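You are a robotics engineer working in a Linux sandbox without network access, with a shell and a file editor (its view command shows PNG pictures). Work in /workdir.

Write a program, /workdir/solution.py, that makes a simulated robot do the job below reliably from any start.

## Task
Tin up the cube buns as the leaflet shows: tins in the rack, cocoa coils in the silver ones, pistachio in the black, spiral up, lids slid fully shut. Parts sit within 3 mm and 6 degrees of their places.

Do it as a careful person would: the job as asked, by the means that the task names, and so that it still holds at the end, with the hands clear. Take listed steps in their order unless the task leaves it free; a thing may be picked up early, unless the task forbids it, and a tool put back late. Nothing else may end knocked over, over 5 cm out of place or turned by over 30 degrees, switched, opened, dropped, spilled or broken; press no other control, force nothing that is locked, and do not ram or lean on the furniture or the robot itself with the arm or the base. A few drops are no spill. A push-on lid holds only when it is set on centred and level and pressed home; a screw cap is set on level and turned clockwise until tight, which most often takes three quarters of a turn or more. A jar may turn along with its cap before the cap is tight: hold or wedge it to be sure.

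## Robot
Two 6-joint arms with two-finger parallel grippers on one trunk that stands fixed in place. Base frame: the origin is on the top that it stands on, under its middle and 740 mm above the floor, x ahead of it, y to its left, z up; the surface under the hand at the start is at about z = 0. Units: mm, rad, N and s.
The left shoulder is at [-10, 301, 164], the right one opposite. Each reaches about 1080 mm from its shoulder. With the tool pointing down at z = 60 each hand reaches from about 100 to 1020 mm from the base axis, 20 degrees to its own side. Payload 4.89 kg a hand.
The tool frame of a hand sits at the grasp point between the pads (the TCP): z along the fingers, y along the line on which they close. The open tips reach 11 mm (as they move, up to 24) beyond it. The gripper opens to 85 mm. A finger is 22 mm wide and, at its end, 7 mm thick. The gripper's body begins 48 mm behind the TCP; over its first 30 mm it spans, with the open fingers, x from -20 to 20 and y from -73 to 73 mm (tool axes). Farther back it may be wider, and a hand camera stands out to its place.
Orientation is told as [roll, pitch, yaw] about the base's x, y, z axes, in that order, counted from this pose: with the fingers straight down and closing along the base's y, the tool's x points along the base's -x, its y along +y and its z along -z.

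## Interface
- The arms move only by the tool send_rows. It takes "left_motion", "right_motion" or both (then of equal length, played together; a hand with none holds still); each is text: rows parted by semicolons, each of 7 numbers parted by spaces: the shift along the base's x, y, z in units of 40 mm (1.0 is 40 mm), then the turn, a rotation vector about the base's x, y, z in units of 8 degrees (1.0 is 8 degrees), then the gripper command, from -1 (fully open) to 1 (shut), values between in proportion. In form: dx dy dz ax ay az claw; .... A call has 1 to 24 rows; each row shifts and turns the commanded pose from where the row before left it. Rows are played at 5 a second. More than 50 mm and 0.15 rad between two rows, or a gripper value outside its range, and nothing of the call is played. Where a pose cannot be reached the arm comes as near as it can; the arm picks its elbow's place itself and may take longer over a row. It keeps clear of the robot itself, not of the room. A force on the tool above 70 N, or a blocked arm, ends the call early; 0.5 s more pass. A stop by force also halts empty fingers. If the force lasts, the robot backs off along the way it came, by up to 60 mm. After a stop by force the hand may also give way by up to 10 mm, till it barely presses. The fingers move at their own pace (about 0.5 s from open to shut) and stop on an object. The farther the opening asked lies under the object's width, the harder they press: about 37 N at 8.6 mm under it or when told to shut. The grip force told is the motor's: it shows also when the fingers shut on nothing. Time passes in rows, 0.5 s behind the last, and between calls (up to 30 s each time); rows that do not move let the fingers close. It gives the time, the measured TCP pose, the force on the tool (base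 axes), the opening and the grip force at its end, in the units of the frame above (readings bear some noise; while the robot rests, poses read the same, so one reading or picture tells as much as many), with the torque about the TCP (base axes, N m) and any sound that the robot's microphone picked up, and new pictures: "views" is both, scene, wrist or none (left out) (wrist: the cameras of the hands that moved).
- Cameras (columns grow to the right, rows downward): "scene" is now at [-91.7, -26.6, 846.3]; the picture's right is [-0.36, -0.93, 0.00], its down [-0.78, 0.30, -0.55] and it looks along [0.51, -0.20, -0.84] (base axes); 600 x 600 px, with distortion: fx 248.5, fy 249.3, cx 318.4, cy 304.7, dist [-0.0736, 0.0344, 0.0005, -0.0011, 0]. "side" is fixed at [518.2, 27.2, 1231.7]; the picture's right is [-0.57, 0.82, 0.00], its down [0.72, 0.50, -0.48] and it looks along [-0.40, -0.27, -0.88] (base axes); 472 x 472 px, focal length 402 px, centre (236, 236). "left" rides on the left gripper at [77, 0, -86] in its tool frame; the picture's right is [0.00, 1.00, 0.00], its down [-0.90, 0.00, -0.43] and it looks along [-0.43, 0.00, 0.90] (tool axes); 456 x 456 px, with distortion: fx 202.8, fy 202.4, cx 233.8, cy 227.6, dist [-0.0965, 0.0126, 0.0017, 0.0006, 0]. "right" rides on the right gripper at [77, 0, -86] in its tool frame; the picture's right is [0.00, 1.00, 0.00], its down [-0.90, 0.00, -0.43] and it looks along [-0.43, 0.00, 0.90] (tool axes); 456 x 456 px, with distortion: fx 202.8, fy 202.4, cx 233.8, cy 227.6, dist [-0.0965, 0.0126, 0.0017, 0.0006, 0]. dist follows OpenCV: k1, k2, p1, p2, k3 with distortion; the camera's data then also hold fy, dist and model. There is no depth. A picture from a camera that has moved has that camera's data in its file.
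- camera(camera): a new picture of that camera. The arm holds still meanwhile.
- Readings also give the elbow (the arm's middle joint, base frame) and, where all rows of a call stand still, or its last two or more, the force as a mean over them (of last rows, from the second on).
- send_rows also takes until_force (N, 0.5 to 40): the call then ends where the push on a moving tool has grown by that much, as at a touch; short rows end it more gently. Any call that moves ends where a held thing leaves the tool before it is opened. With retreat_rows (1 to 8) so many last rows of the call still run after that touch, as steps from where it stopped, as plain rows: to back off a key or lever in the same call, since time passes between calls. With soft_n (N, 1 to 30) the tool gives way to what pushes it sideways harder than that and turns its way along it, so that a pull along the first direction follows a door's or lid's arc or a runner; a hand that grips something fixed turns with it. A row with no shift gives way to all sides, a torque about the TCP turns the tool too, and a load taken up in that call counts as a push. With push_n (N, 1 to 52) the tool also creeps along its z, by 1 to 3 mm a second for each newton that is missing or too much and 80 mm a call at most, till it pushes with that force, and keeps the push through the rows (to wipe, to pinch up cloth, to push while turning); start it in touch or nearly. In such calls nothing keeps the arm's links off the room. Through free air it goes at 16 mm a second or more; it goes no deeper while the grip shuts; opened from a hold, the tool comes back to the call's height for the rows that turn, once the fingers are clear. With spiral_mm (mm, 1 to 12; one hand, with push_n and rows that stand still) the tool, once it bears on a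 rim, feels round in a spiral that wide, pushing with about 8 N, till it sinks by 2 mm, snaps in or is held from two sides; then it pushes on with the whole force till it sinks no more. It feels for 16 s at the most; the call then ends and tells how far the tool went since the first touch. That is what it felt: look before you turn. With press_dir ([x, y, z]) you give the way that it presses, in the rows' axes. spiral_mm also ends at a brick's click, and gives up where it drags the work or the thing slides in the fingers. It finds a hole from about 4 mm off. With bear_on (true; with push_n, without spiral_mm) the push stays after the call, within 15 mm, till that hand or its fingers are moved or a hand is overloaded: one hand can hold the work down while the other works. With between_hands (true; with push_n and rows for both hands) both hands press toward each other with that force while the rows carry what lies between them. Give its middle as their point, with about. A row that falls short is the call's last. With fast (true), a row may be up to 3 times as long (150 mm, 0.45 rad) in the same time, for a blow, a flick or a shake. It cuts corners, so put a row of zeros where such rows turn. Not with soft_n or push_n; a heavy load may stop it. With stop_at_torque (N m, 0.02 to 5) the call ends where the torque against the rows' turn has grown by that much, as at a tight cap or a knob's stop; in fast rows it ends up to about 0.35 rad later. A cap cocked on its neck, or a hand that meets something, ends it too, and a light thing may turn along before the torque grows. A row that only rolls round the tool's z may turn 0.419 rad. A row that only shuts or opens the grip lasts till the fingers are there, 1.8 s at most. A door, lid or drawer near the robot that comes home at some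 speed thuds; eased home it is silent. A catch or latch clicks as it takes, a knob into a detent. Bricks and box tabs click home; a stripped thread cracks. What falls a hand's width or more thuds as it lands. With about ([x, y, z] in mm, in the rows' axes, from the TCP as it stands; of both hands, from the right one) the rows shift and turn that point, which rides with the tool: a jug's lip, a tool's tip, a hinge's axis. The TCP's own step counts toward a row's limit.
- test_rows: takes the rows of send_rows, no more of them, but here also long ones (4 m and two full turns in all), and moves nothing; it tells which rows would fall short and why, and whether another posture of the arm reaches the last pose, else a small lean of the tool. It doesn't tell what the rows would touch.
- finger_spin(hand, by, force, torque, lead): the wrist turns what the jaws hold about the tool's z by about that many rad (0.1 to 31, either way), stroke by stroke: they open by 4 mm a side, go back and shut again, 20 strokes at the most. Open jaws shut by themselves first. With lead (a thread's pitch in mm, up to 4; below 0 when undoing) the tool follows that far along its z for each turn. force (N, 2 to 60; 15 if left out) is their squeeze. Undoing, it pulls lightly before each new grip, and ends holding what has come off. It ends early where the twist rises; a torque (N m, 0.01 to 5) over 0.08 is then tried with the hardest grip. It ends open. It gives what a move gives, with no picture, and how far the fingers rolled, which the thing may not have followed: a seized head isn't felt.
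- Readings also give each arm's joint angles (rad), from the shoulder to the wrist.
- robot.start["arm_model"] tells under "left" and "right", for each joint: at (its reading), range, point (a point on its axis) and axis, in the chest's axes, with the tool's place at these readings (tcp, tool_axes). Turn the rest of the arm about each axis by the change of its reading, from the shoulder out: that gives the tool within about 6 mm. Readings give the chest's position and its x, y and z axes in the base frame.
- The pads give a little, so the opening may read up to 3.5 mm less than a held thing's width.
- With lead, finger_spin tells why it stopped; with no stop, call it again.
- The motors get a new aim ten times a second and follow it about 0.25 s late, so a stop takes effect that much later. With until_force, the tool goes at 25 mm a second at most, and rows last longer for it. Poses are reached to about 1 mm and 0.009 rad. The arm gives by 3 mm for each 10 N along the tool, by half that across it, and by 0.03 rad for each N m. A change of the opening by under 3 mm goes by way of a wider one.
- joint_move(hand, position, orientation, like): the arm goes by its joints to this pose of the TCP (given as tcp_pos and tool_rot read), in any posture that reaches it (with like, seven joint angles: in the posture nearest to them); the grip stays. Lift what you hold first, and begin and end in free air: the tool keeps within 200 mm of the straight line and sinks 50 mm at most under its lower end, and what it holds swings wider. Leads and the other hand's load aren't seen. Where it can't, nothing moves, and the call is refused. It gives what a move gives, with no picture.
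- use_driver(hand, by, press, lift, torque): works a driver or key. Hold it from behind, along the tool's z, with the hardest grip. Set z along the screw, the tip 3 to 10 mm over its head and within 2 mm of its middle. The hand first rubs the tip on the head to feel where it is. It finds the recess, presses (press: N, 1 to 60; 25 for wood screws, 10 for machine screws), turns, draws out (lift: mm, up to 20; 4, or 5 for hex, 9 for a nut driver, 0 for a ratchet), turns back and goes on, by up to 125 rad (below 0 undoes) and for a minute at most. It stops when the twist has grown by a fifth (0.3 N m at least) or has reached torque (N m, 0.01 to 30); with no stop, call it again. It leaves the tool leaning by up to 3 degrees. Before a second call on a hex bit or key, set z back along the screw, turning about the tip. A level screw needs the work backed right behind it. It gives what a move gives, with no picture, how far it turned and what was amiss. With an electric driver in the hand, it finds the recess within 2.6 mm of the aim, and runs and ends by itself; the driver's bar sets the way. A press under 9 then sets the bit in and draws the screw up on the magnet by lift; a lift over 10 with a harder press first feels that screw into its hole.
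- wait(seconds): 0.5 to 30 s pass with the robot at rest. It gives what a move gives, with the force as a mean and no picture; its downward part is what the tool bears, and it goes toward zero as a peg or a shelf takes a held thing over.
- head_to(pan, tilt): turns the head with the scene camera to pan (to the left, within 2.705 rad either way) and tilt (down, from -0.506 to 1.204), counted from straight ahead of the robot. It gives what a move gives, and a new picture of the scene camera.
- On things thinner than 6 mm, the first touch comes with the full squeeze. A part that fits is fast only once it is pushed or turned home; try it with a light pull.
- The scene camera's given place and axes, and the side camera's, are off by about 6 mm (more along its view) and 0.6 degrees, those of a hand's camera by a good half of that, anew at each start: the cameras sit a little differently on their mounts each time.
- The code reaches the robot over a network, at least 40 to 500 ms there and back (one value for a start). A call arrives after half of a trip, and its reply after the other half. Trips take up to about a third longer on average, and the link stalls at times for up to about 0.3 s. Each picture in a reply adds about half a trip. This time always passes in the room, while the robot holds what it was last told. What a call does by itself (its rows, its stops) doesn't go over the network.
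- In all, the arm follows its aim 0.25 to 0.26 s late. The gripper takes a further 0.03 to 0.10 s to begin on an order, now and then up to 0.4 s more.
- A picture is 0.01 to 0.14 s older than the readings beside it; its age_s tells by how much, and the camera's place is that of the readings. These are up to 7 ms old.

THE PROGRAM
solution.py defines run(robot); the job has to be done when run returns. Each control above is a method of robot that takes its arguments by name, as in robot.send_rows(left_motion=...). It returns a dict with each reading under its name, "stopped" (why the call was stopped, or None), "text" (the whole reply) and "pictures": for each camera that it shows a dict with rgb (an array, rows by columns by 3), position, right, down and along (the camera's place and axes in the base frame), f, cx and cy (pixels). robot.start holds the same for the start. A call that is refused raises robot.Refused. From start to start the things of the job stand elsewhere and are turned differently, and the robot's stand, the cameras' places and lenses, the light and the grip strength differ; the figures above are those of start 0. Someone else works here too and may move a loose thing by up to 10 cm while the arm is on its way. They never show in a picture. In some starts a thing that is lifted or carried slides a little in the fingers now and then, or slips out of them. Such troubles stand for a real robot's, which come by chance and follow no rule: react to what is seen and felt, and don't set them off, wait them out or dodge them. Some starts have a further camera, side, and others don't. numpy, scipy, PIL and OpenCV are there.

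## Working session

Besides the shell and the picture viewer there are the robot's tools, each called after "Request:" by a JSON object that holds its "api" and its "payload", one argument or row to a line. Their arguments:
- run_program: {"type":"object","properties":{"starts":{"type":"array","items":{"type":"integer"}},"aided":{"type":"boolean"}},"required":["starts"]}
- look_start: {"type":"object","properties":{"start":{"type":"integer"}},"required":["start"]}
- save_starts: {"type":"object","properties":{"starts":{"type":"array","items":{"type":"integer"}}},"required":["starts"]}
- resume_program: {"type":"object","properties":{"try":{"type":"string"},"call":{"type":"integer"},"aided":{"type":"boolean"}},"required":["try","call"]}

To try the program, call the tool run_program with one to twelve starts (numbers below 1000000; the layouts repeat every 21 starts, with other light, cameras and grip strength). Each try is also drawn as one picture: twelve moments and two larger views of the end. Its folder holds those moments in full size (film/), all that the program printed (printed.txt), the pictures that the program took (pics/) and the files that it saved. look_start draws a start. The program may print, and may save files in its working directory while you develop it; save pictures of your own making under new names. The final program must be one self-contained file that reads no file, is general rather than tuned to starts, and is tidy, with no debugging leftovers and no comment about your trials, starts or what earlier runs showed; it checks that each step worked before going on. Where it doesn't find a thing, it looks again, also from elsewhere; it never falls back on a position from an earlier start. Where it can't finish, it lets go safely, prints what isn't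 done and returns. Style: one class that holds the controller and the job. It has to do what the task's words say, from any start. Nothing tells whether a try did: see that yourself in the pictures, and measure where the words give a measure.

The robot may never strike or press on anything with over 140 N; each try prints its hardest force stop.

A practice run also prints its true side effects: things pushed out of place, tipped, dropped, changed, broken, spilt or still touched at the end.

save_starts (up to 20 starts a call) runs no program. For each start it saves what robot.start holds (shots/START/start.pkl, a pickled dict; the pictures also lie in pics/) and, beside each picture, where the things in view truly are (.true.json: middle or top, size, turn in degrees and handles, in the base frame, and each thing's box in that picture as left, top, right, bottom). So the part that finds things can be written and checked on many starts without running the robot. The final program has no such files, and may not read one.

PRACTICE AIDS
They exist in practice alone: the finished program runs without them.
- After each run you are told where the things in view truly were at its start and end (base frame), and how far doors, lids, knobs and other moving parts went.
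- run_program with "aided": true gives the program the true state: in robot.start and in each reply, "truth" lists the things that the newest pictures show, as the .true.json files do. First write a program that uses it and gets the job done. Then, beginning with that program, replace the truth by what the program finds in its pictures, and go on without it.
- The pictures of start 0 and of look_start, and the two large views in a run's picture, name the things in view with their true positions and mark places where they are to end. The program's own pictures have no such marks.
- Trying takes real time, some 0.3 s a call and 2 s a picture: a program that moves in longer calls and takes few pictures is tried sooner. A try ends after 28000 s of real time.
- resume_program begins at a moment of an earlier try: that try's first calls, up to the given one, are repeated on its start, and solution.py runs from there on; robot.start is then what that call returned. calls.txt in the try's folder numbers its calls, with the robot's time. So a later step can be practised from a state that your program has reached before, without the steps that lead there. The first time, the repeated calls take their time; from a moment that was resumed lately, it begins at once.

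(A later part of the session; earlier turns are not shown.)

```bash
cd /workdir && ls runs/046_start240/pics | grep png | tr '\n' ' ' | cut -c1-3500; echo; cat runs/046_start240/pics/$(ls runs/046_start240/pics | grep json | sed -n 30p)
```

```text
000_left.png 000_right.png 000_scene.png 000_side.png 011_left.png 014_left.png 018_left.png 021_left.png 025_left.png 028_left.png 032_left.png 035_left.png 039_left.png 042_left.png 046_left.png 051_left.png 055_left.png 058_left.png 068_right.png 072_right.png 075_right.png 079_right.png 082_right.png 086_right.png 089_right.png 093_right.png 096_right.png 1003_left.png 100_right.png 1013_left.png 1016_left.png 104_right.png 109_right.png 112_right.png 116_right.png 122_right.png 124_right.png 131_right.png 143_right.png 146_right.png 152_right.png 154_right.png 169_right.png 172_right.png 175_right.png 178_right.png 183_right.png 186_right.png 190_right.png 193_right.png 196_right.png 200_right.png 204_right.png 212_left.png 215_left.png 218_left.png 222_left.png 225_left.png 229_left.png 232_left.png 238_left.png 240_left.png 255_left.png 258_left.png 261_left.png 264_left.png 268_left.png 271_left.png 274_left.png 277_left.png 280_left.png 285_left.png 288_left.png 296_right.png 299_right.png 302_right.png 305_right.png 309_right.png 313_right.png 316_right.png 321_right.png 323_right.png 331_right.png 340_right.png 344_right.png 349_right.png 352_right.png 355_right.png 358_right.png 361_right.png 363_right.png 369_right.png 371_right.png 391_right.png 394_right.png 397_right.png 401_right.png 405_right.png 408_right.png 411_right.png 415_right.png 418_right.png 422_right.png 425_right.png 433_left.png 436_left.png 439_left.png 442_left.png 445_left.png 449_left.png 452_left.png 462_right.png 465_right.png 468_right.png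 471_right.png 474_right.png 476_right.png 491_right.png 494_right.png 497_right.png 500_right.png 504_right.png 507_right.png 510_right.png 513_right.png 516_right.png 520_right.png 523_right.png 531_left.png 534_left.png 537_left.png 540_left.png 543_left.png 547_left.png 550_left.png 555_left.png 557_left.png 564_left.png 572_left.png 575_left.png 579_left.png 582_left.png 585_left.png 588_left.png 594_left.png 596_left.png 600_left.png 603_left.png 606_left.png 609_left.png 612_left.png 616_left.png 619_left.png 622_left.png 625_left.png 629_left.png 632_left.png 639_right.png 642_right.png 645_right.png 648_right.png 652_right.png 656_right.png 659_right.png 663_right.png 666_right.png 669_right.png 672_right.png 678_right.png 681_right.png 684_right.png 687_right.png 690_right.png 692_right.png 696_right.png 699_right.png 702_right.png 705_right.png 708_right.png 712_right.png 715_right.png 718_right.png 721_right.png 725_right.png 728_right.png 735_left.png 738_left.png 741_left.png 744_left.png 747_left.png 752_left.png 755_left.png 759_left.png 762_left.png 765_left.png 768_left.png 773_left.png 775_left.png 782_left.png 794_left.png 797_left.png 807_left.png 810_left.png 815_left.png 817_left.png 824_left.png 833_left.png 837_left.png 842_left.png 844_left.png 852_left.png 864_left.png 867_left.png 878_left.png 881_left.png 887_left.png 889_left.png 902_left.png 905_left.png 908_left.png 911_left.png 916_left.png 918_left.png 925_left.png 945_left.png 948_left.png 953_left.png 955_left.png 963_left.png 984_left.png 988_left.png 993_left.png 995_left.png 

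{"position": [215.5, 58.4, 227.8], "right": [-0.012, 0.9999, -0.0016], "down": [0.9034, 0.0115, 0.4286], "along": [0.4286, 0.0037, -0.9035], "f": 202.8, "cx": 233.8, "cy": 227.6, "fy": 202.4, "dist": [-0.0965, 0.0126, 0.0017, 0.0006, 0], "model": "radial", "age_s": 0.046}
```

```bash
cd /workdir && sed -n 100,275p buns.py
```

```text
# The robot
HANDS = ("left", "right")
SIDE = {"left": 1, "right": -1}
DOWN = np.diag([-1.0, 1.0, -1.0, 1.0])
UP = np.array([0, 0, 1.0])
OPEN = 85.0
LOST = "the held thing left the tool"
WRIST, WRIST_LINK, WRIST_OFFSET, WRIST_RADIUS = 242.0, 100.0, 133.0, 62.0
SHOULDER = [((-58, -58, 0), (58, 58, 230)), ((0, -60, 104), (205, 60, 226))]
SURVEY = ((270, 720, 30), (450, 600, 0), (450, 380, 0), (450, 130, 0),
          (430, -120, 0), (330, -330, 0), (210, -130, 0), (210, 110, 0))
RACK_VIEWS = ((-90, 40, 90), (90, 40, 90), (60, 9, 0), (-60, 9, 180), (0, -10, 40), (0, -10, 140))
ABOVE_ALL, NEAR_BASE = 310.0, 180.0

# The things. Sort 0 is silver or cocoa, sort 1 is black or pistachio; the slots take them in turn.
KINDS = ("tin", "coil", "lid")
SLOTS = [at(x, 9, 3) for x in (-132, -44, 44, 132)]
RIM, FLOOR, LID_FOOT, LID_START, LID_SHUT = 56.0, 4.0, 51.0, -49.0, 1.0
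POCKET_PLAY, POURING, LEAFLET_DEPTH = 1.2, 125.0, 195.0
COIL_RADIUS, COIL_HEIGHT, COIL_SHOULDER, SPIRAL_PITCH, SPIRAL_HEIGHT = 21.2, 27.1, 4.2, 9.3, 26.4
MIDDLE = {"tin": (0, 0, 28), "coil": (0, 0, 13.5), "lid": (0, -4, 4), "rack": (0, 0, 12), "leaflet": (0, 0, 0)}
TIN_MOUTH = [ring(56.1, (32, 20.3), (27, 27.7)), ring(56.1, (25.5, 23.5), (23.5, 25.5)), ring(5, (24.4, 24.4))]
EDGES = {
    "tin": pieces(9, *TIN_MOUTH, ring(1.5, (27.9, 25.5), (25.5, 27.9))),
    "tumbled tin": pieces(9, *TIN_MOUTH, ring(1, (27.4, 25), (25, 27.4)),
                          *([(x, y, 3), (x, y, 51)] for x, y in product((-27.6, 27.6), repeat=2))),
    "lid": pieces(8, ring(6.8, (34.9, 29), y=-2.5),
                  [(-34.9, 26.5, 6.8), (-34.9, 31.8, 9.2), (34.9, 31.8, 9.2), (34.9, 26.5, 6.8)],
                  *([(x, -31.5, 0), (x, 23, 0)] for x in (-34.8, 34.8)), [(-16, -28.5, 7.6), (16, -28.5, 7.6)],
                  *([(-16, y, 7), (-16, y, 24.7), (16, y, 24.7), (16, y, 7)] for y in (-31.2, -28.7))),
    "rack": pieces(14, ring(3.3, (179.5, 46.5)), *(ring(z, (a, b), (b, a), x=slot[0, 3], y=slot[1, 3]) for slot in SLOTS
                                                   for z, a, b in ((28.3, 31.1, 27), (3.3, 29.15, 26)))),
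    "leaflet": pieces(25, ring(0, (210, 148.5), y=148.5)),
}
OPAQUE = {
    "tin": walls(25.8, 27.8, 1, 56)
    + [((-27, -27, 1), (27, 27, 4)), ((26, -22, 54), (32, 22, 56)), ((-32, -22, 54), (-26, 22, 56))],
    "coil": [((-19, -10, 0), (19, 10, 26)), ((-10, -19, 0), (10, 19, 26)), ((-15, -15, 0), (15, 15, 26))],
    "lid": [((-35, -31.5, 5), (35, 27, 6.8)), ((-16, -31.5, 5), (16, -28.5, 25)),
            ((33, -31.5, 0), (35, 23, 6)), ((-35, -31.5, 0), (-33, 23, 6))],
    "rack": [box for slot in SLOTS for box in walls(29.2, 31.1, 3, 28, *slot[:2, 3])],
}
BULK = {
    "tin": [((-32, -28, 0), (32, 28, 56))],
    "coil": [((-21, -9, 0), (21, 9, 27)), ((-9, -21, 0), (9, 21, 27)), ((-16, -16, 0), (16, 16, 27))],
    "lid": [((-35, -31.5, 0), (35, 31.5, 9)), ((-16, -31.5, 0), (16, -28.5, 25))],
    "rack": [((-180, -47, 0), (180, 47, 3))] + [apply(slot, ((-32, -32, -3), (32, 32, 26))) for slot in SLOTS],
    "leaflet": [((-210, 0, -150), (210, 297, 0))],
    "wall": [((0, -2000, 0), (500, 2000, 2000))],
    "pole": drum(52, 55) + [((-110, -27, 92), (73, 27, 112)), ((-60, -25, 0), (15, 25, 500))],
    "base": drum(79, 60) + [((-56, -56, 0), (56, 56, 230))],
}
# The ways in which a thing can lie, the usual one first, each with the turns about the vertical to try.
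RESTS = {
    "tin": [(at(), np.arange(0, 180, 7.5)), (turned(x=180), np.arange(0, 180, 7.5)),
            (turned(x=90), np.arange(0, 360, 7.5)), (turned(y=86), np.arange(0, 360, 7.5))],
    "coil": [(at(), [0]), (turned(x=90), np.arange(0, 180, 12))],
    "lid": [(at(), np.arange(0, 360, 7.5)), (turned(x=194), np.arange(0, 360, 7.5)), (turned(x=90), np.arange(0, 360, 7.5))],
    "rack": [(at(), np.arange(-120, -60, 1.5))],
    "leaflet": [(turned(x=63.1), np.arange(-110, -70, 1.0))],
}
# A lid, or a tin that has tumbled, looks much the same after these turns.
LOOK_ALIKES = {
    "tin": [about(MIDDLE["tin"], turned(*face) @ at(yaw=yaw))
            for face in ((0, 0), (180, 0), (90, 0), (-90, 0), (0, 90), (0, -90)) for yaw in (0, 90)],
    "lid": [at(), at(y=-4, yaw=180)],
}
# The ways in which a part can lean on something else.
LEANS = {kind: [(turned(*angle * np.array(axis)), np.arange(0, 360, 7.5)) for angle in angles for axis in axes]
         for kind, angles, axes in (("tin", (35, 60, 120, 150), ((1, 0), (0, 1))), ("coil", (25, 50), ((1, 0),)),
                                    ("lid", (25, 45, 65), ((1, 0), (-1, 0), (0, 1), (0, -1))))}
# The ways to pinch a part that has tumbled: a frame on whose y the fingers close, how far past it they go, the width and a cost.
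PINCHES = {
    "tin": [(at(z=28), 7, 56, 0), (at(z=28, yaw=90), 7, 60, 30), (at(z=28), -10, 56, 60), (at(z=28, yaw=90), -10, 60, 90)],
    "coil": [(at(z=13.5, yaw=yaw), 7, 42, 0) for yaw in range(0, 180, 15)]
    + [(at(z=13.5) @ turned(x=90), depth, 27, cost) for depth, cost in ((4, 60), (-8, 90))],
    "lid": [(at(0, -4, 4, 90), 7, 70, 0), (at(0, -20, 4, 90), 7, 70, 40), (at(0, 12, 4, 90), 7, 70, 40),
            (at(0, -4, 4), 7, 63, 120), (at(0, -30, 20), 7, 3, 30), (at(0, 24, 7) @ turned(x=90), 7, 4, 30)],
}

# Fitting: the spread allowed along and about three axes, and the score of a believable fit.
FIXED = (0, 0, 0, 0, 0, 0)
SLIDING = (20, 20, 0, 0, 0, 20)
SHIFTING = (20, 20, 20, 0, 0, 0)
LEVEL = (20, 20, 20, 0, 0, 20)
FREE = (20, 20, 10, 10, 10, 20)
SLIPPING = (6, 1, 6, 0, 0, 0)
SWINGING = (6, 1, 6, 0, 8, 0.5)
MOUNT_PLAY = (3, 3, 6, 0.4, 0.4, 0.4)
GOOD = 0.62
CELL = 2.5


def edges(kind, pose, eye):
    """Edge pieces, in its own frame, of a thing seen from a point."""
    if kind != "coil":
        return EDGES["tumbled tin" if kind == "tin" and tilt(pose) > 30 else kind]
    eye = apply(inverse(pose), eye)
    spread = np.arccos(min(1, COIL_RADIUS / (size(eye[:2]) + 1e-6)))
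    angle = np.arctan2(eye[1], eye[0]) + np.r_[spread, -spread, (np.arange(24) + 0.5) * np.pi / 12]
    flanks, out = np.split(np.stack([np.cos(angle), np.sin(angle), 0 * angle], 1), [2])
    found = [(flank * COIL_RADIUS + UP * z, UP * 3.2) for flank in flanks for z in (7, 13.5, 20) if spread > 0.9]
    for sign, z in ((-1, COIL_SHOULDER), (1, COIL_HEIGHT - COIL_SHOULDER)):
        rise = -np.arctan((out @ eye - COIL_RADIUS) / (eye[2] - z + 1e-6))[:, None]
        middle = out * (COIL_RADIUS - COIL_SHOULDER * (1 - np.cos(rise))) + UP * (z + COIL_SHOULDER * np.sin(rise))
        keep = sign * rise[:, 0] > 0
        found += zip(middle[keep], 2.7 * np.cross(UP, out)[keep])
    return np.array(found).transpose(1, 0, 2)


def grounded(kind, pose):
    """The pose, raised or lowered till the thing touches the table."""
    return pose if kind == "leaflet" else at(z=-apply(pose, corners(*BULK[kind]))[:, 2].min()) @ pose


def centre(thing):
    return apply(thing.pose, MIDDLE[thing.kind])


def tumbled_tin(thing):
    return thing.kind == "tin" and tilt(thing.pose) > 30


def tip_reach(gap):
    return np.interp(gap, [0, 15, 34, 43, 56, 70, 85], [24, 24.6, 23.1, 22.3, 19.9, 16, 10.9])


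def finger_boxes(gap):
    """What hides the view of a hand's camera, in the tool frame."""
    tip = tip_reach(gap)
    return [((-22, -75, -75), (22, 75, -54))] + [
        np.sort([(-wide, side * (gap / 2 + inner), tip - far), (wide, side * (gap / 2 + outer), tip - near)], axis=0)
        for side in (-1, 1)
        for near, far, wide, inner, outer in ((-1, 38, 11.5, 0.5, 9), (20, 55, 13, 6, 19), (48, 75, 19, 4, 34))]


def hand_points(gap):
    """Points on the outside of the fingers, the gripper and its camera, in the tool frame."""
    tip = tip_reach(gap)
    fingers = [(x * wide, y * (gap / 2 + thick), tip - back) for x in (-1, 0, 1) for y in (-1, 1)
               for back, wide, thick in ((0, 11, 0), (0, 11, 8), (18, 11, 10), (34, 11, 17), (46, 18, 31), (70, 20, 33))]
    body = [(x, y, z) for x, y, _ in ring(0, (42, 17), (17, 42))[1:] for z in (-75, -130, -190)]
    return np.r_[fingers, body, corners(((60, -25, -115), (100, 25, -72)))]


class Baker:
    """Moves the arms, finds the things and does the job. A step that fails raises RuntimeError."""

    def __init__(self, robot):
        self.robot = robot
        self.read = robot.start
        chest = np.array(robot.start["chest position"][:2])
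        self.base = {hand: chest + robot.start["arm_model"][hand]["point"][0][:2] for hand in HANDS}
        self.aim = {hand: self.tool(hand) for hand in HANDS}
        self.gap = {hand: OPEN for hand in HANDS}
        self.parked = {hand: False for hand in HANDS}
        self.rig = {hand: inverse(self.frame(robot.start["pictures"][hand])) @ self.tool(hand) for hand in HANDS}
        self.mount = {hand: at() for hand in HANDS}
        self.sharpness = {hand: 0.55 for hand in HANDS}
        self.hand = HANDS[0]
        self.wall = Record(kind="wall", pose=at(x=650), slot=None)
        self.things = [self.wall, Record(kind="pole", pose=at(), slot=None)]
        self.things += [Record(kind="base", pose=at(*self.base[hand]), slot=None) for hand in HANDS]
        self.rack = None
        self.rack_score = 0.45
        self.rack_lost = False
        self.askew = set()
        self.searches = dict.fromkeys(KINDS, 0)
        self.spots = []
        self.scenery = np.zeros((0, 2))
        self.spoiled = []
        self.illusions = []
        self.safe_x = 400.0

    # ---------------------------------------------------------------- Moving
```

```bash
cd /workdir && sed -n 441,950p buns.py
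```

```text
    def frame(self, picture):
        frame = at(*picture["position"])
        frame[:3, :3] = Rotation.from_matrix(np.transpose([picture[axis] for axis in ("right", "down", "along")])).as_matrix()
        return frame

    def look(self):
        """A view from the working hand's camera."""
        picture = self.robot.camera(camera=self.hand)["pictures"][self.hand]
        frame, image = self.frame(picture), cv2.GaussianBlur(np.ascontiguousarray(picture["rgb"]), (0, 0), 0.6)
        shoulder = at(*self.base[self.hand], yaw=self.bearing(self.hand, self.tool(self.hand))[0] - 90 * SIDE[self.hand])
        view = Record(hand=self.hand, frame=frame, tool=frame @ self.rig[self.hand], image=image,
                      fingers=finger_boxes(self.width()), shoulder=shoulder,
                      focal=np.array([picture["f"], picture["fy"]]), centre=np.array([picture["cx"], picture["cy"]]),
                      dist=picture["dist"], table=np.median(image[:240:4, ::4], (0, 1)) + 4,
                      clear=np.pad(np.ones(np.subtract(image.shape[:2], 10), np.uint8), 5))
        for box in view.fingers:
            outline = self.pixels(view, apply(view.tool, corners(box))).round().astype(np.int32)
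            cv2.fillConvexPoly(view.clear, cv2.convexHull(outline), 0)
        return view

    def camera(self, view):
        return view.frame @ self.mount[view.hand]

    def eye(self, view):
        return self.camera(view)[:3, 3]

    def pixels(self, view, points):
        local = apply(inverse(self.camera(view)).astype(points.dtype), points)
        x, y = (np.clip(local[..., k] / np.maximum(local[..., 2], 1), -3, 3) for k in (0, 1))
        k1, k2, p1, p2 = map(float, view.dist[:4])
        square = np.minimum(x * x + y * y, 3)
        scale = 1 + square * (k1 + square * k2) + 2 * (p1 * y + p2 * x)
        return np.stack([x * scale + p2 * square, y * scale + p1 * square], -1) * view.focal + view.centre

    def sample(self, picture, pixels):
        flat = pixels.reshape(-1, pixels.shape[-2], 2).astype(np.float32)
        return cv2.remap(picture, flat, None, cv2.INTER_LINEAR).reshape(pixels.shape[:-1] + picture.shape[2:])

    def unhidden(self, eye, points, pose, boxes):
        """Which points can be seen from the eye past the boxes of a thing in this pose."""
        back, boxes = inverse(pose), np.reshape(boxes, (-1, 2, 3))
        start = apply(back, points)[:, None]
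        ray = apply(back, eye) - start + 1e-9
        a, b = (boxes[:, 0] + 0.3 - start) / ray, (boxes[:, 1] - 0.3 - start) / ray
        return ~(np.maximum(np.minimum(a, b).max(-1), 0) < np.minimum(np.maximum(a, b).min(-1), 1)).any(1)

    def shows(self, view, points, thing):
        """Which of a thing's points a view shows."""
        pixels = self.pixels(view, points)
        keep = ((pixels > 5) & (pixels < np.subtract(view.image.shape[1::-1], 6))).all(1)
        near = [t for t in self.things if t is not thing and t.kind in OPAQUE
                and size((t.pose - thing.pose)[:2, 3]) < (220 if "rack" in (t.kind, thing.kind) else 110)]
        if thing.kind in OPAQUE and thing.kind != "coil":
            near.append(thing)
        for pose, boxes in [(view.tool, view.fingers), (view.shoulder, SHOULDER)] + [(t.pose, OPAQUE[t.kind]) for t in near]:
            if keep.any():
                keep[keep] = self.unhidden(self.eye(view), points[keep], pose, boxes)
        return keep

    def visible(self, thing, view):
        """The edge pieces of a thing that a view shows, in the base frame."""
        middle, half = edges(thing.kind, thing.pose, self.eye(view))
        middle, half = apply(thing.pose, middle), half @ thing.pose[:3, :3].T
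        keep = self.shows(view, middle, thing) & (size(self.pixels(view, middle + half) - self.pixels(view, middle - half)) > 1.5)
        return middle[keep], half[keep]

    def shown(self, thing, views):
        return sum(len(self.visible(thing, view)[0]) for view in views)

    def contrasts(self, view, middle, half, reach, by_hue):
        """Offsets and strengths of the picture's edges across some edge pieces, and the pixels that they move for each mm."""
        line = self.pixels(view, middle[:, None] + half[:, None] * np.linspace(-0.8, 0.8, 5)[:, None])
        across = (line[:, -1] - line[:, 0])[:, ::-1] * (1, -1)
        across /= size(across)[:, None]
        slope = np.einsum("nij,nj->ni", self.pixels(view, middle[:, None] + np.eye(3)) - line[:, 2:3], across)
        count = int(reach * size(slope).max() / 0.7) + 7
        steps = np.arange(-count, count + 1) * 0.7
        colour = self.sample(view.image, line[:, :, None] + across[:, None, None] * steps[:, None]).mean(1, dtype=np.float32)
        rise, around = np.gradient(colour, 0.7, axis=1), uniform_filter1d(colour, 7, axis=1) + 1
        if by_hue:
            rise = 1.7 * rise - around * ((rise * around).sum(2) / size(around) ** 2)[..., None]
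        rise = size(rise)
        floor = 0.05 * (size(around) + 30) + 0.25 * maximum_filter1d(rise, 9, axis=1)
        left, here, right = rise[:, :-2], rise[:, 1:-1], rise[:, 2:]
        strength = ((here > left) & (here >= right)) * here ** 2 / (here ** 2 + floor[:, 1:-1] ** 2)
        offset = steps[1:-1] + 0.35 * (right - left) / np.maximum(2 * here - left - right, 1e-6)
        best = np.argsort(-strength * np.exp(-(steps[1:-1] / steps[-1]) ** 2), axis=1)[:, :7]
        return np.take_along_axis(offset, best, 1), np.take_along_axis(strength, best, 1), slope

    def fit(self, group, views, play, reach=3.0, axes=at(), mount_play=FIXED):
        """Move a group of things as a whole till its edges lie on those in the views; returns how well they do.

        The edges may be off by the reach at first. With some play in the mounts, the cameras are calibrated too."""
        spread, total = np.array(play + mount_play * 2, float), np.zeros(18)
        for width in np.geomspace(reach, 1.0, 3):
            pivot = at(*centre(group[0]) - axes[:3, 3]) @ axes
            rows = []
            for view in views:
                middle, half = np.concatenate([self.visible(thing, view) for thing in group], axis=1)
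                if len(middle) > 3:
                    offset, strength, slope = self.contrasts(view, middle, half, 2 * width, group[0].kind == "coil")
                    effect = np.zeros((len(middle), 3, 6))
                    for column, frame, sign in ((0, pivot, 1), (1 + HANDS.index(view.hand), self.camera(view), -1)):
                        local = sign * slope @ frame[:3, :3]
                        effect[:, column] = np.c_[local, np.radians(np.cross(apply(inverse(frame), middle), local))]
                    rows.append((offset, strength, size(slope), effect.reshape(-1, 18) * spread,
                                 np.full(len(middle), self.sharpness[view.hand])))
            if not rows:
                return 0.0
            offset, strength, scale, effect, usual = map(np.concatenate, zip(*rows))
            step = np.zeros(18)
            for share in np.geomspace(0.7, 0.2, 8):
                blur = np.hypot(0.6, scale * width * share)
                match = strength * np.exp(-0.5 * ((offset - (effect @ step)[:, None]) / blur[:, None]) ** 2)
                weight = match.sum(1) / (match.sum(1) + 0.2) / (2 * blur) ** 2
                target = (match * offset).sum(1) / (match.sum(1) + 1e-9)
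                step = np.linalg.solve(effect.T * weight @ effect + np.eye(18), effect.T @ (weight * target) - total)
            total += step
            move, *mounts = (at(*twist[:3]) @ turned(*twist[3:]) for twist in (step * spread).reshape(3, 6))
            for thing in group:
                thing.pose = pivot @ move @ inverse(pivot) @ thing.pose
            for hand, mount in zip(HANDS, mounts):
                self.mount[hand] = self.mount[hand] @ mount
        return match.max(1).sum() / (usual.sum() + 3)

    def fit_best(self, part, guesses, views, play, doubt, **how):
        """Fit a part from each guess and keep the result that is best when the doubt about its pose is counted."""
        results = []
        for part.pose in guesses:
            results.append((self.fit([part], views, play, **how), part.pose))
        score, part.pose = max(results, key=lambda result: result[0] - doubt(result[1]))
        return score

    def fit_roughly(self, group, views, reach):
        """Fit things that stand on the table to the nearest views, allowing for cameras that aren't calibrated yet."""
        mounts = dict(self.mount)
        score = self.fit(group, self.nearest(views, centre(group[0]), 8), SLIDING, reach, mount_play=MOUNT_PLAY)
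        self.mount = mounts
        return score

    def spiral(self, pose, view, span=6):
        """How clearly a view shows a spiral on top of a coil in this pose, and how far off its middle is."""
        x, y = np.mgrid[-16:16.1:0.5, -16:16.1:0.5]
        wave = (np.exp(1j * (2 * np.pi * np.hypot(x, y) / SPIRAL_PITCH + np.arctan2(y, x)))
                * (np.hypot(x, y) < 16)).astype(np.complex64)
        x, y = np.mgrid[-16 - span:16.1 + span:0.5, -16 - span:16.1 + span:0.5]
        pixels = self.pixels(view, apply(pose, np.dstack([x, y, 0 * x + SPIRAL_HEIGHT])))
        top = np.log(self.sample(view.image, pixels).sum(2, dtype=np.float32) + 20)
        top = np.clip(top - cv2.GaussianBlur(top, (0, 0), 7), -0.3, 0.3)
        real, imaginary, power = (cv2.matchTemplate(a, b.copy(), cv2.TM_CCORR)
                                  for a, b in ((top, wave.real), (top, wave.imag), (top * top + 0.001, abs(wave))))
        match = np.dstack([real, imaginary]) / np.sqrt(power * abs(wave).sum() / 2)[..., None]
        match = cv2.resize(match, None, fx=5, fy=5, interpolation=cv2.INTER_CUBIC) @ (1, 1j)
        peak = np.unravel_index(abs(match).argmax(), match.shape)
        eccentric = 0.45 * np.exp(1j * (np.angle(match[peak]) - 0.45))
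        return abs(match[peak]), np.array(peak) / 10 - 0.2 - span - (eccentric.real, eccentric.imag)

    def spirals(self, coil, pose, views):
        """The spiral's clearness and offset in each view that faces the coil's top."""
        top = apply(pose, [(0, 0, SPIRAL_HEIGHT)])
        return [self.spiral(pose, view) for view in views
                if (self.eye(view) - top[0]) @ pose[:3, 2] > 0.25 * size(self.eye(view) - top[0])
                and self.shows(view, top, coil)[0]]

    def orient(self, coil, views):
        """Turn a coil's pose so that its top is where the views show the spiral, or away from a plain end."""
        ends = [coil.pose, coil.pose @ about(MIDDLE["coil"], turned(x=180))]
        seen = [self.spirals(coil, pose, views) for pose in ends]
        end = int(np.argmax([max([clear for clear, _ in found], default=0.55) for found in seen]))
        coil.pose = ends[end]
        offsets = [offset for clear, offset in seen[end] if clear > 0.55]
        if offsets:
            x, y = np.degrees(np.mean(offsets, 0) / (SPIRAL_HEIGHT - MIDDLE["coil"][2]))
            coil.pose = coil.pose @ about(MIDDLE["coil"], turned(-y, x))

    def tell_apart(self, part, views):
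        """Choose among the poses in which a part looks much the same; a tin's mouth is where it accounts for more edges."""
        first, (margin, weight) = part.pose, (0.1, 0) if part.kind == "lid" else (0.01, 0.2)

        def doubt(pose):
            part.pose = pose
            return margin * (size(change(first, pose)[1]) > 45) - weight * np.log(1 + self.shown(part, views))

        self.fit_best(part, [first @ turn for turn in LOOK_ALIKES[part.kind]], views, FREE, doubt)

    def locate(self, part, views):
        """Fit a loose part freely; it is taken to be level, or on the table, where that fits about as well."""
        score = self.fit([part], views, FREE, 4)
        if part.kind == "coil":
            self.orient(part, views)
        elif score > 0.6 * GOOD and (part.kind == "lid" or tumbled_tin(part) and not part.inspected):
            self.tell_apart(part, views)
        level = about(centre(part), turned(*-split(part.pose)[0])) @ part.pose
        nearly_level = tilt(part.pose) < (7 if part.kind == "coil" else 10)
        options = [(part.pose, SHIFTING, 0)]
        if part.kind == "coil":
            options = [] if nearly_level else options + [(part.pose, FREE, -0.15)]
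        if nearly_level:
            options += [(level, LEVEL, 0.05)] + [(at_height(level, 0), SLIDING, 0.12)] * int(level[2, 3] < 4)
        results = []
        for part.pose, play, favour in options:
            results.append((self.fit([part], views, play, 2), favour, part.pose))
        score, _, part.pose = max(results, key=lambda result: result[0] + result[1])
        return score

    def believable(self, part):
        """The score that a part's fit has to reach; pistachio dough and a tin's mirroring sides stand out little from wood."""
        return GOOD * (0.8 if (part.kind, part.sort) == ("coil", 1) else 0.93 if tumbled_tin(part) else 1)

    def tint(self, part, views):
        """The colour of a part's top against that of the table, as logarithms of red, green and blue."""
        spread, z = (4.0, RIM + 1) if part.kind == "tin" else (2.0, 20)
        points = apply(part.pose, [(x * spread, y * spread, z) for x, y in product(range(-5, 6), repeat=2)])
        colours = [np.log((self.sample(view.image, self.pixels(view, points)) + 4.0) / view.table)[self.shows(view, points, part)]
                   for view in views]
        return np.median(np.concatenate(colours + [np.zeros((1, 3))]), axis=0)

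    def level_edges(self, views, z, low, shape):
        """Directions of the edges that the views agree on in a level plane, as doubled angles, and how well it was seen."""
        grid = np.dstack([*(np.indices(shape) * CELL + low[:, None, None]), np.full(shape, z)]).astype(np.float32)
        field, count = np.zeros(shape + (2,), np.float32), np.full(shape, 0.25, np.float32)
        for view in views:
            eye = self.eye(view)
            span = 1.45 * (eye[2] - z)
            box = tuple(slice(*np.clip((eye[k] - low[k] + (-span, span)) / CELL, 0, shape[k]).astype(int)) for k in (0, 1))
            if min(grid[box].shape[:2]) > 3:
                pixels = self.pixels(view, grid[box])
                flat = self.sample(view.image, pixels).astype(np.float32)
                a, b = (cv2.Sobel(flat, -1, k, 1 - k, scale=0.125) for k in (0, 1))
                aa, bb, ab, light = (np.einsum("ijk,ijk->ij", *pair) for pair in ((a, a), (b, b), (a, b), (flat, flat)))
                weight = self.sample(view.clear, pixels) * np.clip(2.5 - 2.5 * size(grid[box][..., :2] - eye[:2]) / span, 0, 1)
                power = aa + bb + (0.06 * (np.sqrt(light) + 30)) ** 2
                field[box] += np.dstack([bb - aa, -2 * ab]) * (weight / power)[..., None]
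                count[box] += weight
        return cv2.GaussianBlur(field / count[..., None], (0, 0), 0.7).transpose(2, 0, 1).copy(), count

    def candidates(self, kind, rests, views, low, high, count):
< truncated lines 238-255 >
...    for (i, j), z, angle in zip(cells, levels, 2 * (np.arctan2(half[:, 1], half[:, 0]) + np.radians(yaw))):
                    for plane, share in zip(planes[z], (np.cos(angle), np.sin(angle))):
                        cv2.scaleAdd(plane[i:i + inner[0], j:j + inner[1]], share / len(middle), score, score)
                turn[score > best] = yaw
                best = np.maximum(best, score)
            peaks = sorted(map(tuple, np.argwhere((best == maximum_filter(best, 15)) & (best > 0.1))),
                           key=lambda peak: -best[peak])
            poses = (at(*low + np.multiply(peak, CELL), yaw=turn[peak]) @ rest for peak in peaks[:40])
            found += [pose for pose in poses if kind not in KINDS or self.vacant(kind, pose)][:count]
        return found

    # ---------------------------------------------------------------- Knowing where things are

    def parts(self, kind):
        return [thing for thing in self.things if thing.kind == kind]

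    def filling(self, kind, slot):
        return next((part for part in self.parts(kind) if part.slot == slot), None)

    def forget(self, part):
        self.things = [thing for thing in self.things if thing is not part]

    def room(self, points, skip=()):
        """Distances from the points to the nearest thing but those skipped; negative inside one."""
        boxes = [(t.pose, *box) for t in self.things if not any(t is s for s in skip) for box in BULK[t.kind]]
        poses, low, high = map(np.array, zip(*boxes))
        local = (np.asarray(points) - poses[:, None, :3, 3]) @ poses[:, :3, :3]
        out = np.maximum(low[:, None] - local, local - high[:, None])
        return (size(np.maximum(out, 0)) + np.minimum(out.max(2), 0)).min(0)

    def vacant(self, kind, pose):
        """Whether a part could lie like this without being inside something known."""
        return self.room(apply(pose, 0.7 * corners(*BULK[kind]) + 0.3 * np.array(MIDDLE[kind]))).min() > 0 \
            and self.room([apply(pose, MIDDLE[kind])])[0] > 0

    def nearest(self, views, point, count=6):
        return sorted(views, key=lambda view: size((self.eye(view) - point)[:2]))[:count]

    def look_from(self, poses, height=0.0, count=None):
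        """Views from those of the poses that the working hand can get to and that offer a new viewpoint."""
        views = []
        for pose in poses:
            eye = (pose @ inverse(self.rig[self.hand]))[:3, 3]
            wanted = len(views) != count and all(size(eye - self.eye(view)) > 25 for view in views)
            if wanted and np.isfinite(self.strain(self.hand, pose, OPEN, (), 12)) and self.reachable(pose, height):
                self.travel(pose, height, gap=OPEN)
                views.append(self.look())
        return views

    def look_round(self, point, height, offsets, count):
        """Views with a point at these offsets from the hand, which is turned as little as need be."""
        roll = self.roll(self.hand, self.aim[self.hand])
        rolls = sorted((roll, 0, 60, -60, 130, -130), key=lambda other: abs(other - roll))
        turns = [self.aim[self.hand]] if tilt(self.aim[self.hand] @ DOWN) < 20 else []
        poses = []
        for turn, (x, y) in product(turns + [self.posed((*point[:2], height), roll=roll) for roll in rolls], offsets):
            ahead = at(*point[:2], height, split(turn @ DOWN)[1]) @ at(x, y)
            poses.append(at(*ahead[:3, 3] - turn[:3, 3]) @ turn)
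        return self.look_from(poses, min(height, 140), count)

    def look_at_side(self, part, *sides):
        """A view of one of these sides of a tumbled part, counted in degrees round from its own axis."""
        x, y = part.pose[:2, 2 if tilt(part.pose) < 150 else 0]
        axis = at(*centre(part)[:2], 120, np.degrees(np.arctan2(y, x)))
        poses = [axis @ at(yaw=side + yaw) @ at(*offset) @ DOWN
                 for side in sides for yaw, *offset in ((0, -70, 0), (90, 77, 135), (270, 77, -135))]
        return self.look_from(sorted(poses, key=lambda pose: size(change(self.aim[self.hand], pose)[1])), 120, 1)

    def survey(self, hand, shift=0.0):
        self.use(hand)
        return self.look_from([at(x - shift, SIDE[hand] * (y - shift), ABOVE_ALL, SIDE[hand] * yaw) @ DOWN
                               for x, y, yaw in SURVEY], ABOVE_ALL)

    def find_leaflets(self, views):
        """Leaflets stand before the back wall, at this station and the next ones; low moves keep in front of them."""
        found = [Record(kind="leaflet", pose=pose, slot=None)
                 for pose in self.candidates("leaflet", RESTS["leaflet"], views, (380, -1100), (640, 1100), 20)]
        scores = [self.fit_roughly([leaflet], views, 16) for leaflet in found]
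        for score, leaflet in sorted(zip(scores, found), key=lambda pair: -pair[0]):
            if score > GOOD and all(size(centre(leaflet) - centre(other)) > 400 for other in self.parts("leaflet")):
                self.things.append(leaflet)
        if self.parts("leaflet"):
            self.safe_x = min(440, *(apply(t.pose, (x, 0, 0))[0] - 30 for t in self.parts("leaflet") for x in (-210, 210)))
            self.wall.pose = at(x=max(leaflet.pose[0, 3] for leaflet in self.parts("leaflet")) + LEAFLET_DEPTH)

    def assembly(self):
        return [self.rack] + [thing for thing in self.things if thing.slot is not None]

    def move_rack(self, pose):
        move = pose @ inverse(self.rack.pose)
        for thing in self.assembly():
            thing.pose = move @ thing.pose

    def find_rack(self, views):
        """Search the views for the rack and what is in it; returns whether it was found."""
        results = []
        for pose in self.candidates("rack", RESTS["rack"], views, (40, -560), (450, 560), 4):
            if not self.rack:
                self.rack = Record(kind="rack", pose=pose, slot=None)
                self.things.append(self.rack)
            self.move_rack(pose)
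            results.append((self.fit_roughly(self.assembly(), views, 8), self.rack.pose))
        score, pose = max(results, key=lambda result: result[0], default=(0, None))
        if results:
            self.move_rack(pose)
        return score > 0.5

    def follow_rack(self, views, within=0.0):
        """Update the rack's place if it has shifted by more than so much; returns whether it is still about there."""
        if sum(self.shown(thing, views) for thing in self.assembly()) < 40:
            return True
        before = self.rack.pose
        score = self.fit(self.assembly(), views, (3, 3, 0, 0, 0, 1), 4)
        if score < self.rack_score or max(size(((self.rack.pose - before) @ slot)[:3, 3]) for slot in SLOTS) < within:
            self.move_rack(before)
        self.rack_lost = score < self.rack_score
        return not self.rack_lost

    def look_at_rack(self, count=None):
        return self.look_from([self.rack.pose @ at(x, y, 140, yaw) @ DOWN for x, y, yaw in RACK_VIEWS], 140, count)

    def regain_rack(self):
        """Find the rack anew; if it had not moved after all, ask less of its looks from now on."""
        before = self.rack.pose
        if not self.find_rack(self.survey(self.hand)):
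            self.move_rack(before)
        self.follow_rack(self.look_at_rack(3))
        if size(change(before, self.rack.pose)[0]) < 3:
            self.rack_score *= 0.8
        self.rack_lost = False

    def map_table(self, views):
        """Note the bare spots where a part can be put down, and where things lie that are not part of the job."""
        low = np.array([-80.0, -900.0])
        field, seen = self.level_edges(views, 0, low, (312, 720))
        lines = np.hypot(*field)
        clutter = cv2.dilate(cv2.blur(lines, (5, 5)) + (seen < 1), cv2.getStructuringElement(cv2.MORPH_ELLIPSE, (45, 45)))
        for cell in sorted(product(range(80, 196, 6), range(176, 548, 6)), key=lambda cell: clutter[cell]):
            spot = low + np.multiply(cell, CELL)
            if clutter[cell] < 0.25 and all(size(spot - other) > 70 for other in self.spots):
                self.spots.append(spot)
        self.spots += [centre(part)[:2] for kind in KINDS for part in self.parts(kind) if abs(part.pose[2, 3]) < 1]
        busy = low + 4 * CELL * np.argwhere(cv2.blur(lines, (21, 21))[::4, ::4] > 0.18)
        self.scenery = busy[self.room(np.insert(busy, 2, 10, axis=1)) > 50]

    def illusory(self, part, views):
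        """Whether a part fits by chance: sunk in the table, refuted, barely seen, faint amid clutter or made of other edges."""
        refuted = sum(size(centre(part) - point) < 20 for point in self.illusions) > 1
        shown = np.array([self.shown(part, [view]) for view in views])
        glimpsed = (shown > 8).sum() < 2 or part.kind == "tin" and shown.sum() < 110
        if grounded(part.kind, part.pose)[2, 3] > part.pose[2, 3] + 6 or tilt(part.pose) > 30 and (refuted or glimpsed):
            return True
        in_clutter = part.kind != "coil" and (size(self.scenery - centre(part)[:2]) < 20).any()
        if in_clutter and part.score < (0.74 if tilt(part.pose) < 1 else 0.85):
            return True
        borrowed = []
        for view in views:
            mask = np.zeros_like(view.clear)
            for thing in [thing for thing in self.things if thing.kind in OPAQUE] + [part]:
                middle, half = self.visible(thing, view)
                lines = self.pixels(view, np.stack([middle - half, middle, middle + half], 1))
                if thing is not part:
                    cv2.polylines(mask, list(lines.round().astype(np.int32)), False, 1, 4)
                elif len(lines):
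                    borrowed += list(self.sample(mask, lines).min(1))
        return np.mean(borrowed or [1]) > 0.45

    def discover(self, kind, views, low, high, rests, guesses=()):
        """Add the missing parts of a kind that the views show between two corners or near some guessed poses."""
        found = []
        for pose in self.candidates(kind, rests, views, low, high, 9 - len(self.parts(kind))) + list(guesses):
            part = Record(kind=kind, pose=pose, slot=None, sort=None, inspected=False)
            near = self.nearest(views, centre(part))
            part.score = self.locate(part, near)
            part.evidence = (part.score - 0.5) * self.shown(part, near)
            red, green, blue = self.tint(part, near)
            part.light = (red + green + blue) / 3
            if kind == "coil":
                part.sort = int(green > red)
            coloured = kind != "coil" or 0.12 < green - red and blue < green or -0.6 < green - red < -0.22
            if part.score > self.believable(part) and coloured and not self.illusory(part, near):
                found.append(part)
        found = [part for part in found
                 if not any(other.evidence > part.evidence and self.overlap(part, other) for other in found)]
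        new, missing = [], [sort for sort in (0, 1) for _ in range(2 - sum(part.sort == sort for part in self.parts(kind)))]
        for part in sorted(found, key=lambda part: -part.score):
            others = self.parts(kind)
            if len(others) < 4 and not any(self.overlap(part, other) for other in others) \
                    and (part.sort is None or sum(other.sort == part.sort for other in others) < 2):
                self.things.append(part)
                new.append(part)
        if kind == "tin":
            for sort, tin in zip(missing, sorted(new, key=lambda tin: -tin.light)):
                tin.sort = sort if len(new) == len(missing) else int(tin.light < -1.1)

    def overlap(self, part, other):
        return size((centre(part) - centre(other)) * (1, 1, 0.5)) < 28

    def rests(self, kind, *heights, ways=RESTS):
        return [(at(z=z) @ grounded(kind, about(MIDDLE[kind], turn)), yaws) for z in heights for turn, yaws in ways[kind]]

    def rack_guesses(self, kind, point):
        """Poses in which a tin or a lid that fell near a point may lie in or on its slot."""
        seats = [self.seat(kind, slot) for slot in self.open_slots(kind)]
        if kind == "tin":
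            ways = [at(), at(z=25)] + [at(yaw=side + corner) @ at(x, 0, z) @ turned(y=lean) @ at(z=-28, yaw=spin + corner)
                                       for corner, x, z, lean in ((0, 0, 39, 35), (45, 8, 47, 50))
                                       for side, spin in product(range(0, 360, 90), (0, 90))]
        else:
            ways = [at(0, y, z) for y, z in product(range(0, 60, 6), (0, 5)) if kind == "lid"]
        return [seat @ way for seat in seats if size(seat[:2, 3] - point[:2]) < 110 for way in ways]

    def seek(self, kind, point, *guesses):
        """Look for a part that was lost sight of: nearby first, then on and in the rack, then all over the table."""
        def missing():
            return len(self.parts(kind)) + len(self.askew) * (kind == "coil") < 4

        self.read = self.robot.wait(seconds=1)
        views = self.look_round(point, 180, ((0, 0), (120, 0), (50, 100), (50, -100)), 4)
        if not self.follow_rack(views, 1):
            self.regain_rack()
        guesses = [*guesses, *self.rack_guesses(kind, point)]
        self.discover(kind, views, point[:2] - 220, point[:2] + 220, self.rests(kind, 2), guesses)
        tins = sorted((tin for tin in self.parts("tin") if tin.slot is not None), key=lambda tin: size(centre(tin) - point))
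        for tin in tins if kind == "coil" else ():
            if missing() and tin.slot not in self.askew and not self.filling("lid", tin.slot):
                self.bed(tin.slot)
        if missing():
            self.discover(kind, views, point[:2] - 150, point[:2] + 150, self.rests(kind, 12, 28, 42, 58))
        if missing():
            self.discover(kind, views, point[:2] - 150, point[:2] + 150, self.rests(kind, 2, ways=LEANS))
        for hand in (self.hand, HANDS[self.hand == "left"]):
            if missing():
                self.discover(kind, self.survey(hand, 50), (-30, -850), (680, 850), self.rests(kind, 2))

    def explore(self):
        """Find the rack, calibrate the cameras on it, and find everything else."""
        far, close = [], []
        for hand in HANDS:
            far += self.survey(hand)
            self.find_leaflets(far)
            if not close and not self.find_rack(far):
                far += self.survey(hand, 50)
                if not self.find_rack(far):
                    raise RuntimeError("the rack was not found")
            close += self.look_at_rack()
            for reach in (7, 2):
                self.fit([self.rack], far + close, SLIDING, reach, mount_play=MOUNT_PLAY)
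            self.sharpness[hand] *= np.clip(self.fit([self.rack], [v for v in far + close if v.hand == hand], FIXED, 1), 0.6, 1.3)
        for kind in KINDS:
            self.discover(kind, far, (-60, -850), (680, 850), self.rests(kind, 2 * (kind == "coil"))[:1])
        self.map_table(far)

    # ---------------------------------------------------------------- Planning

    def grips(self, part):
```

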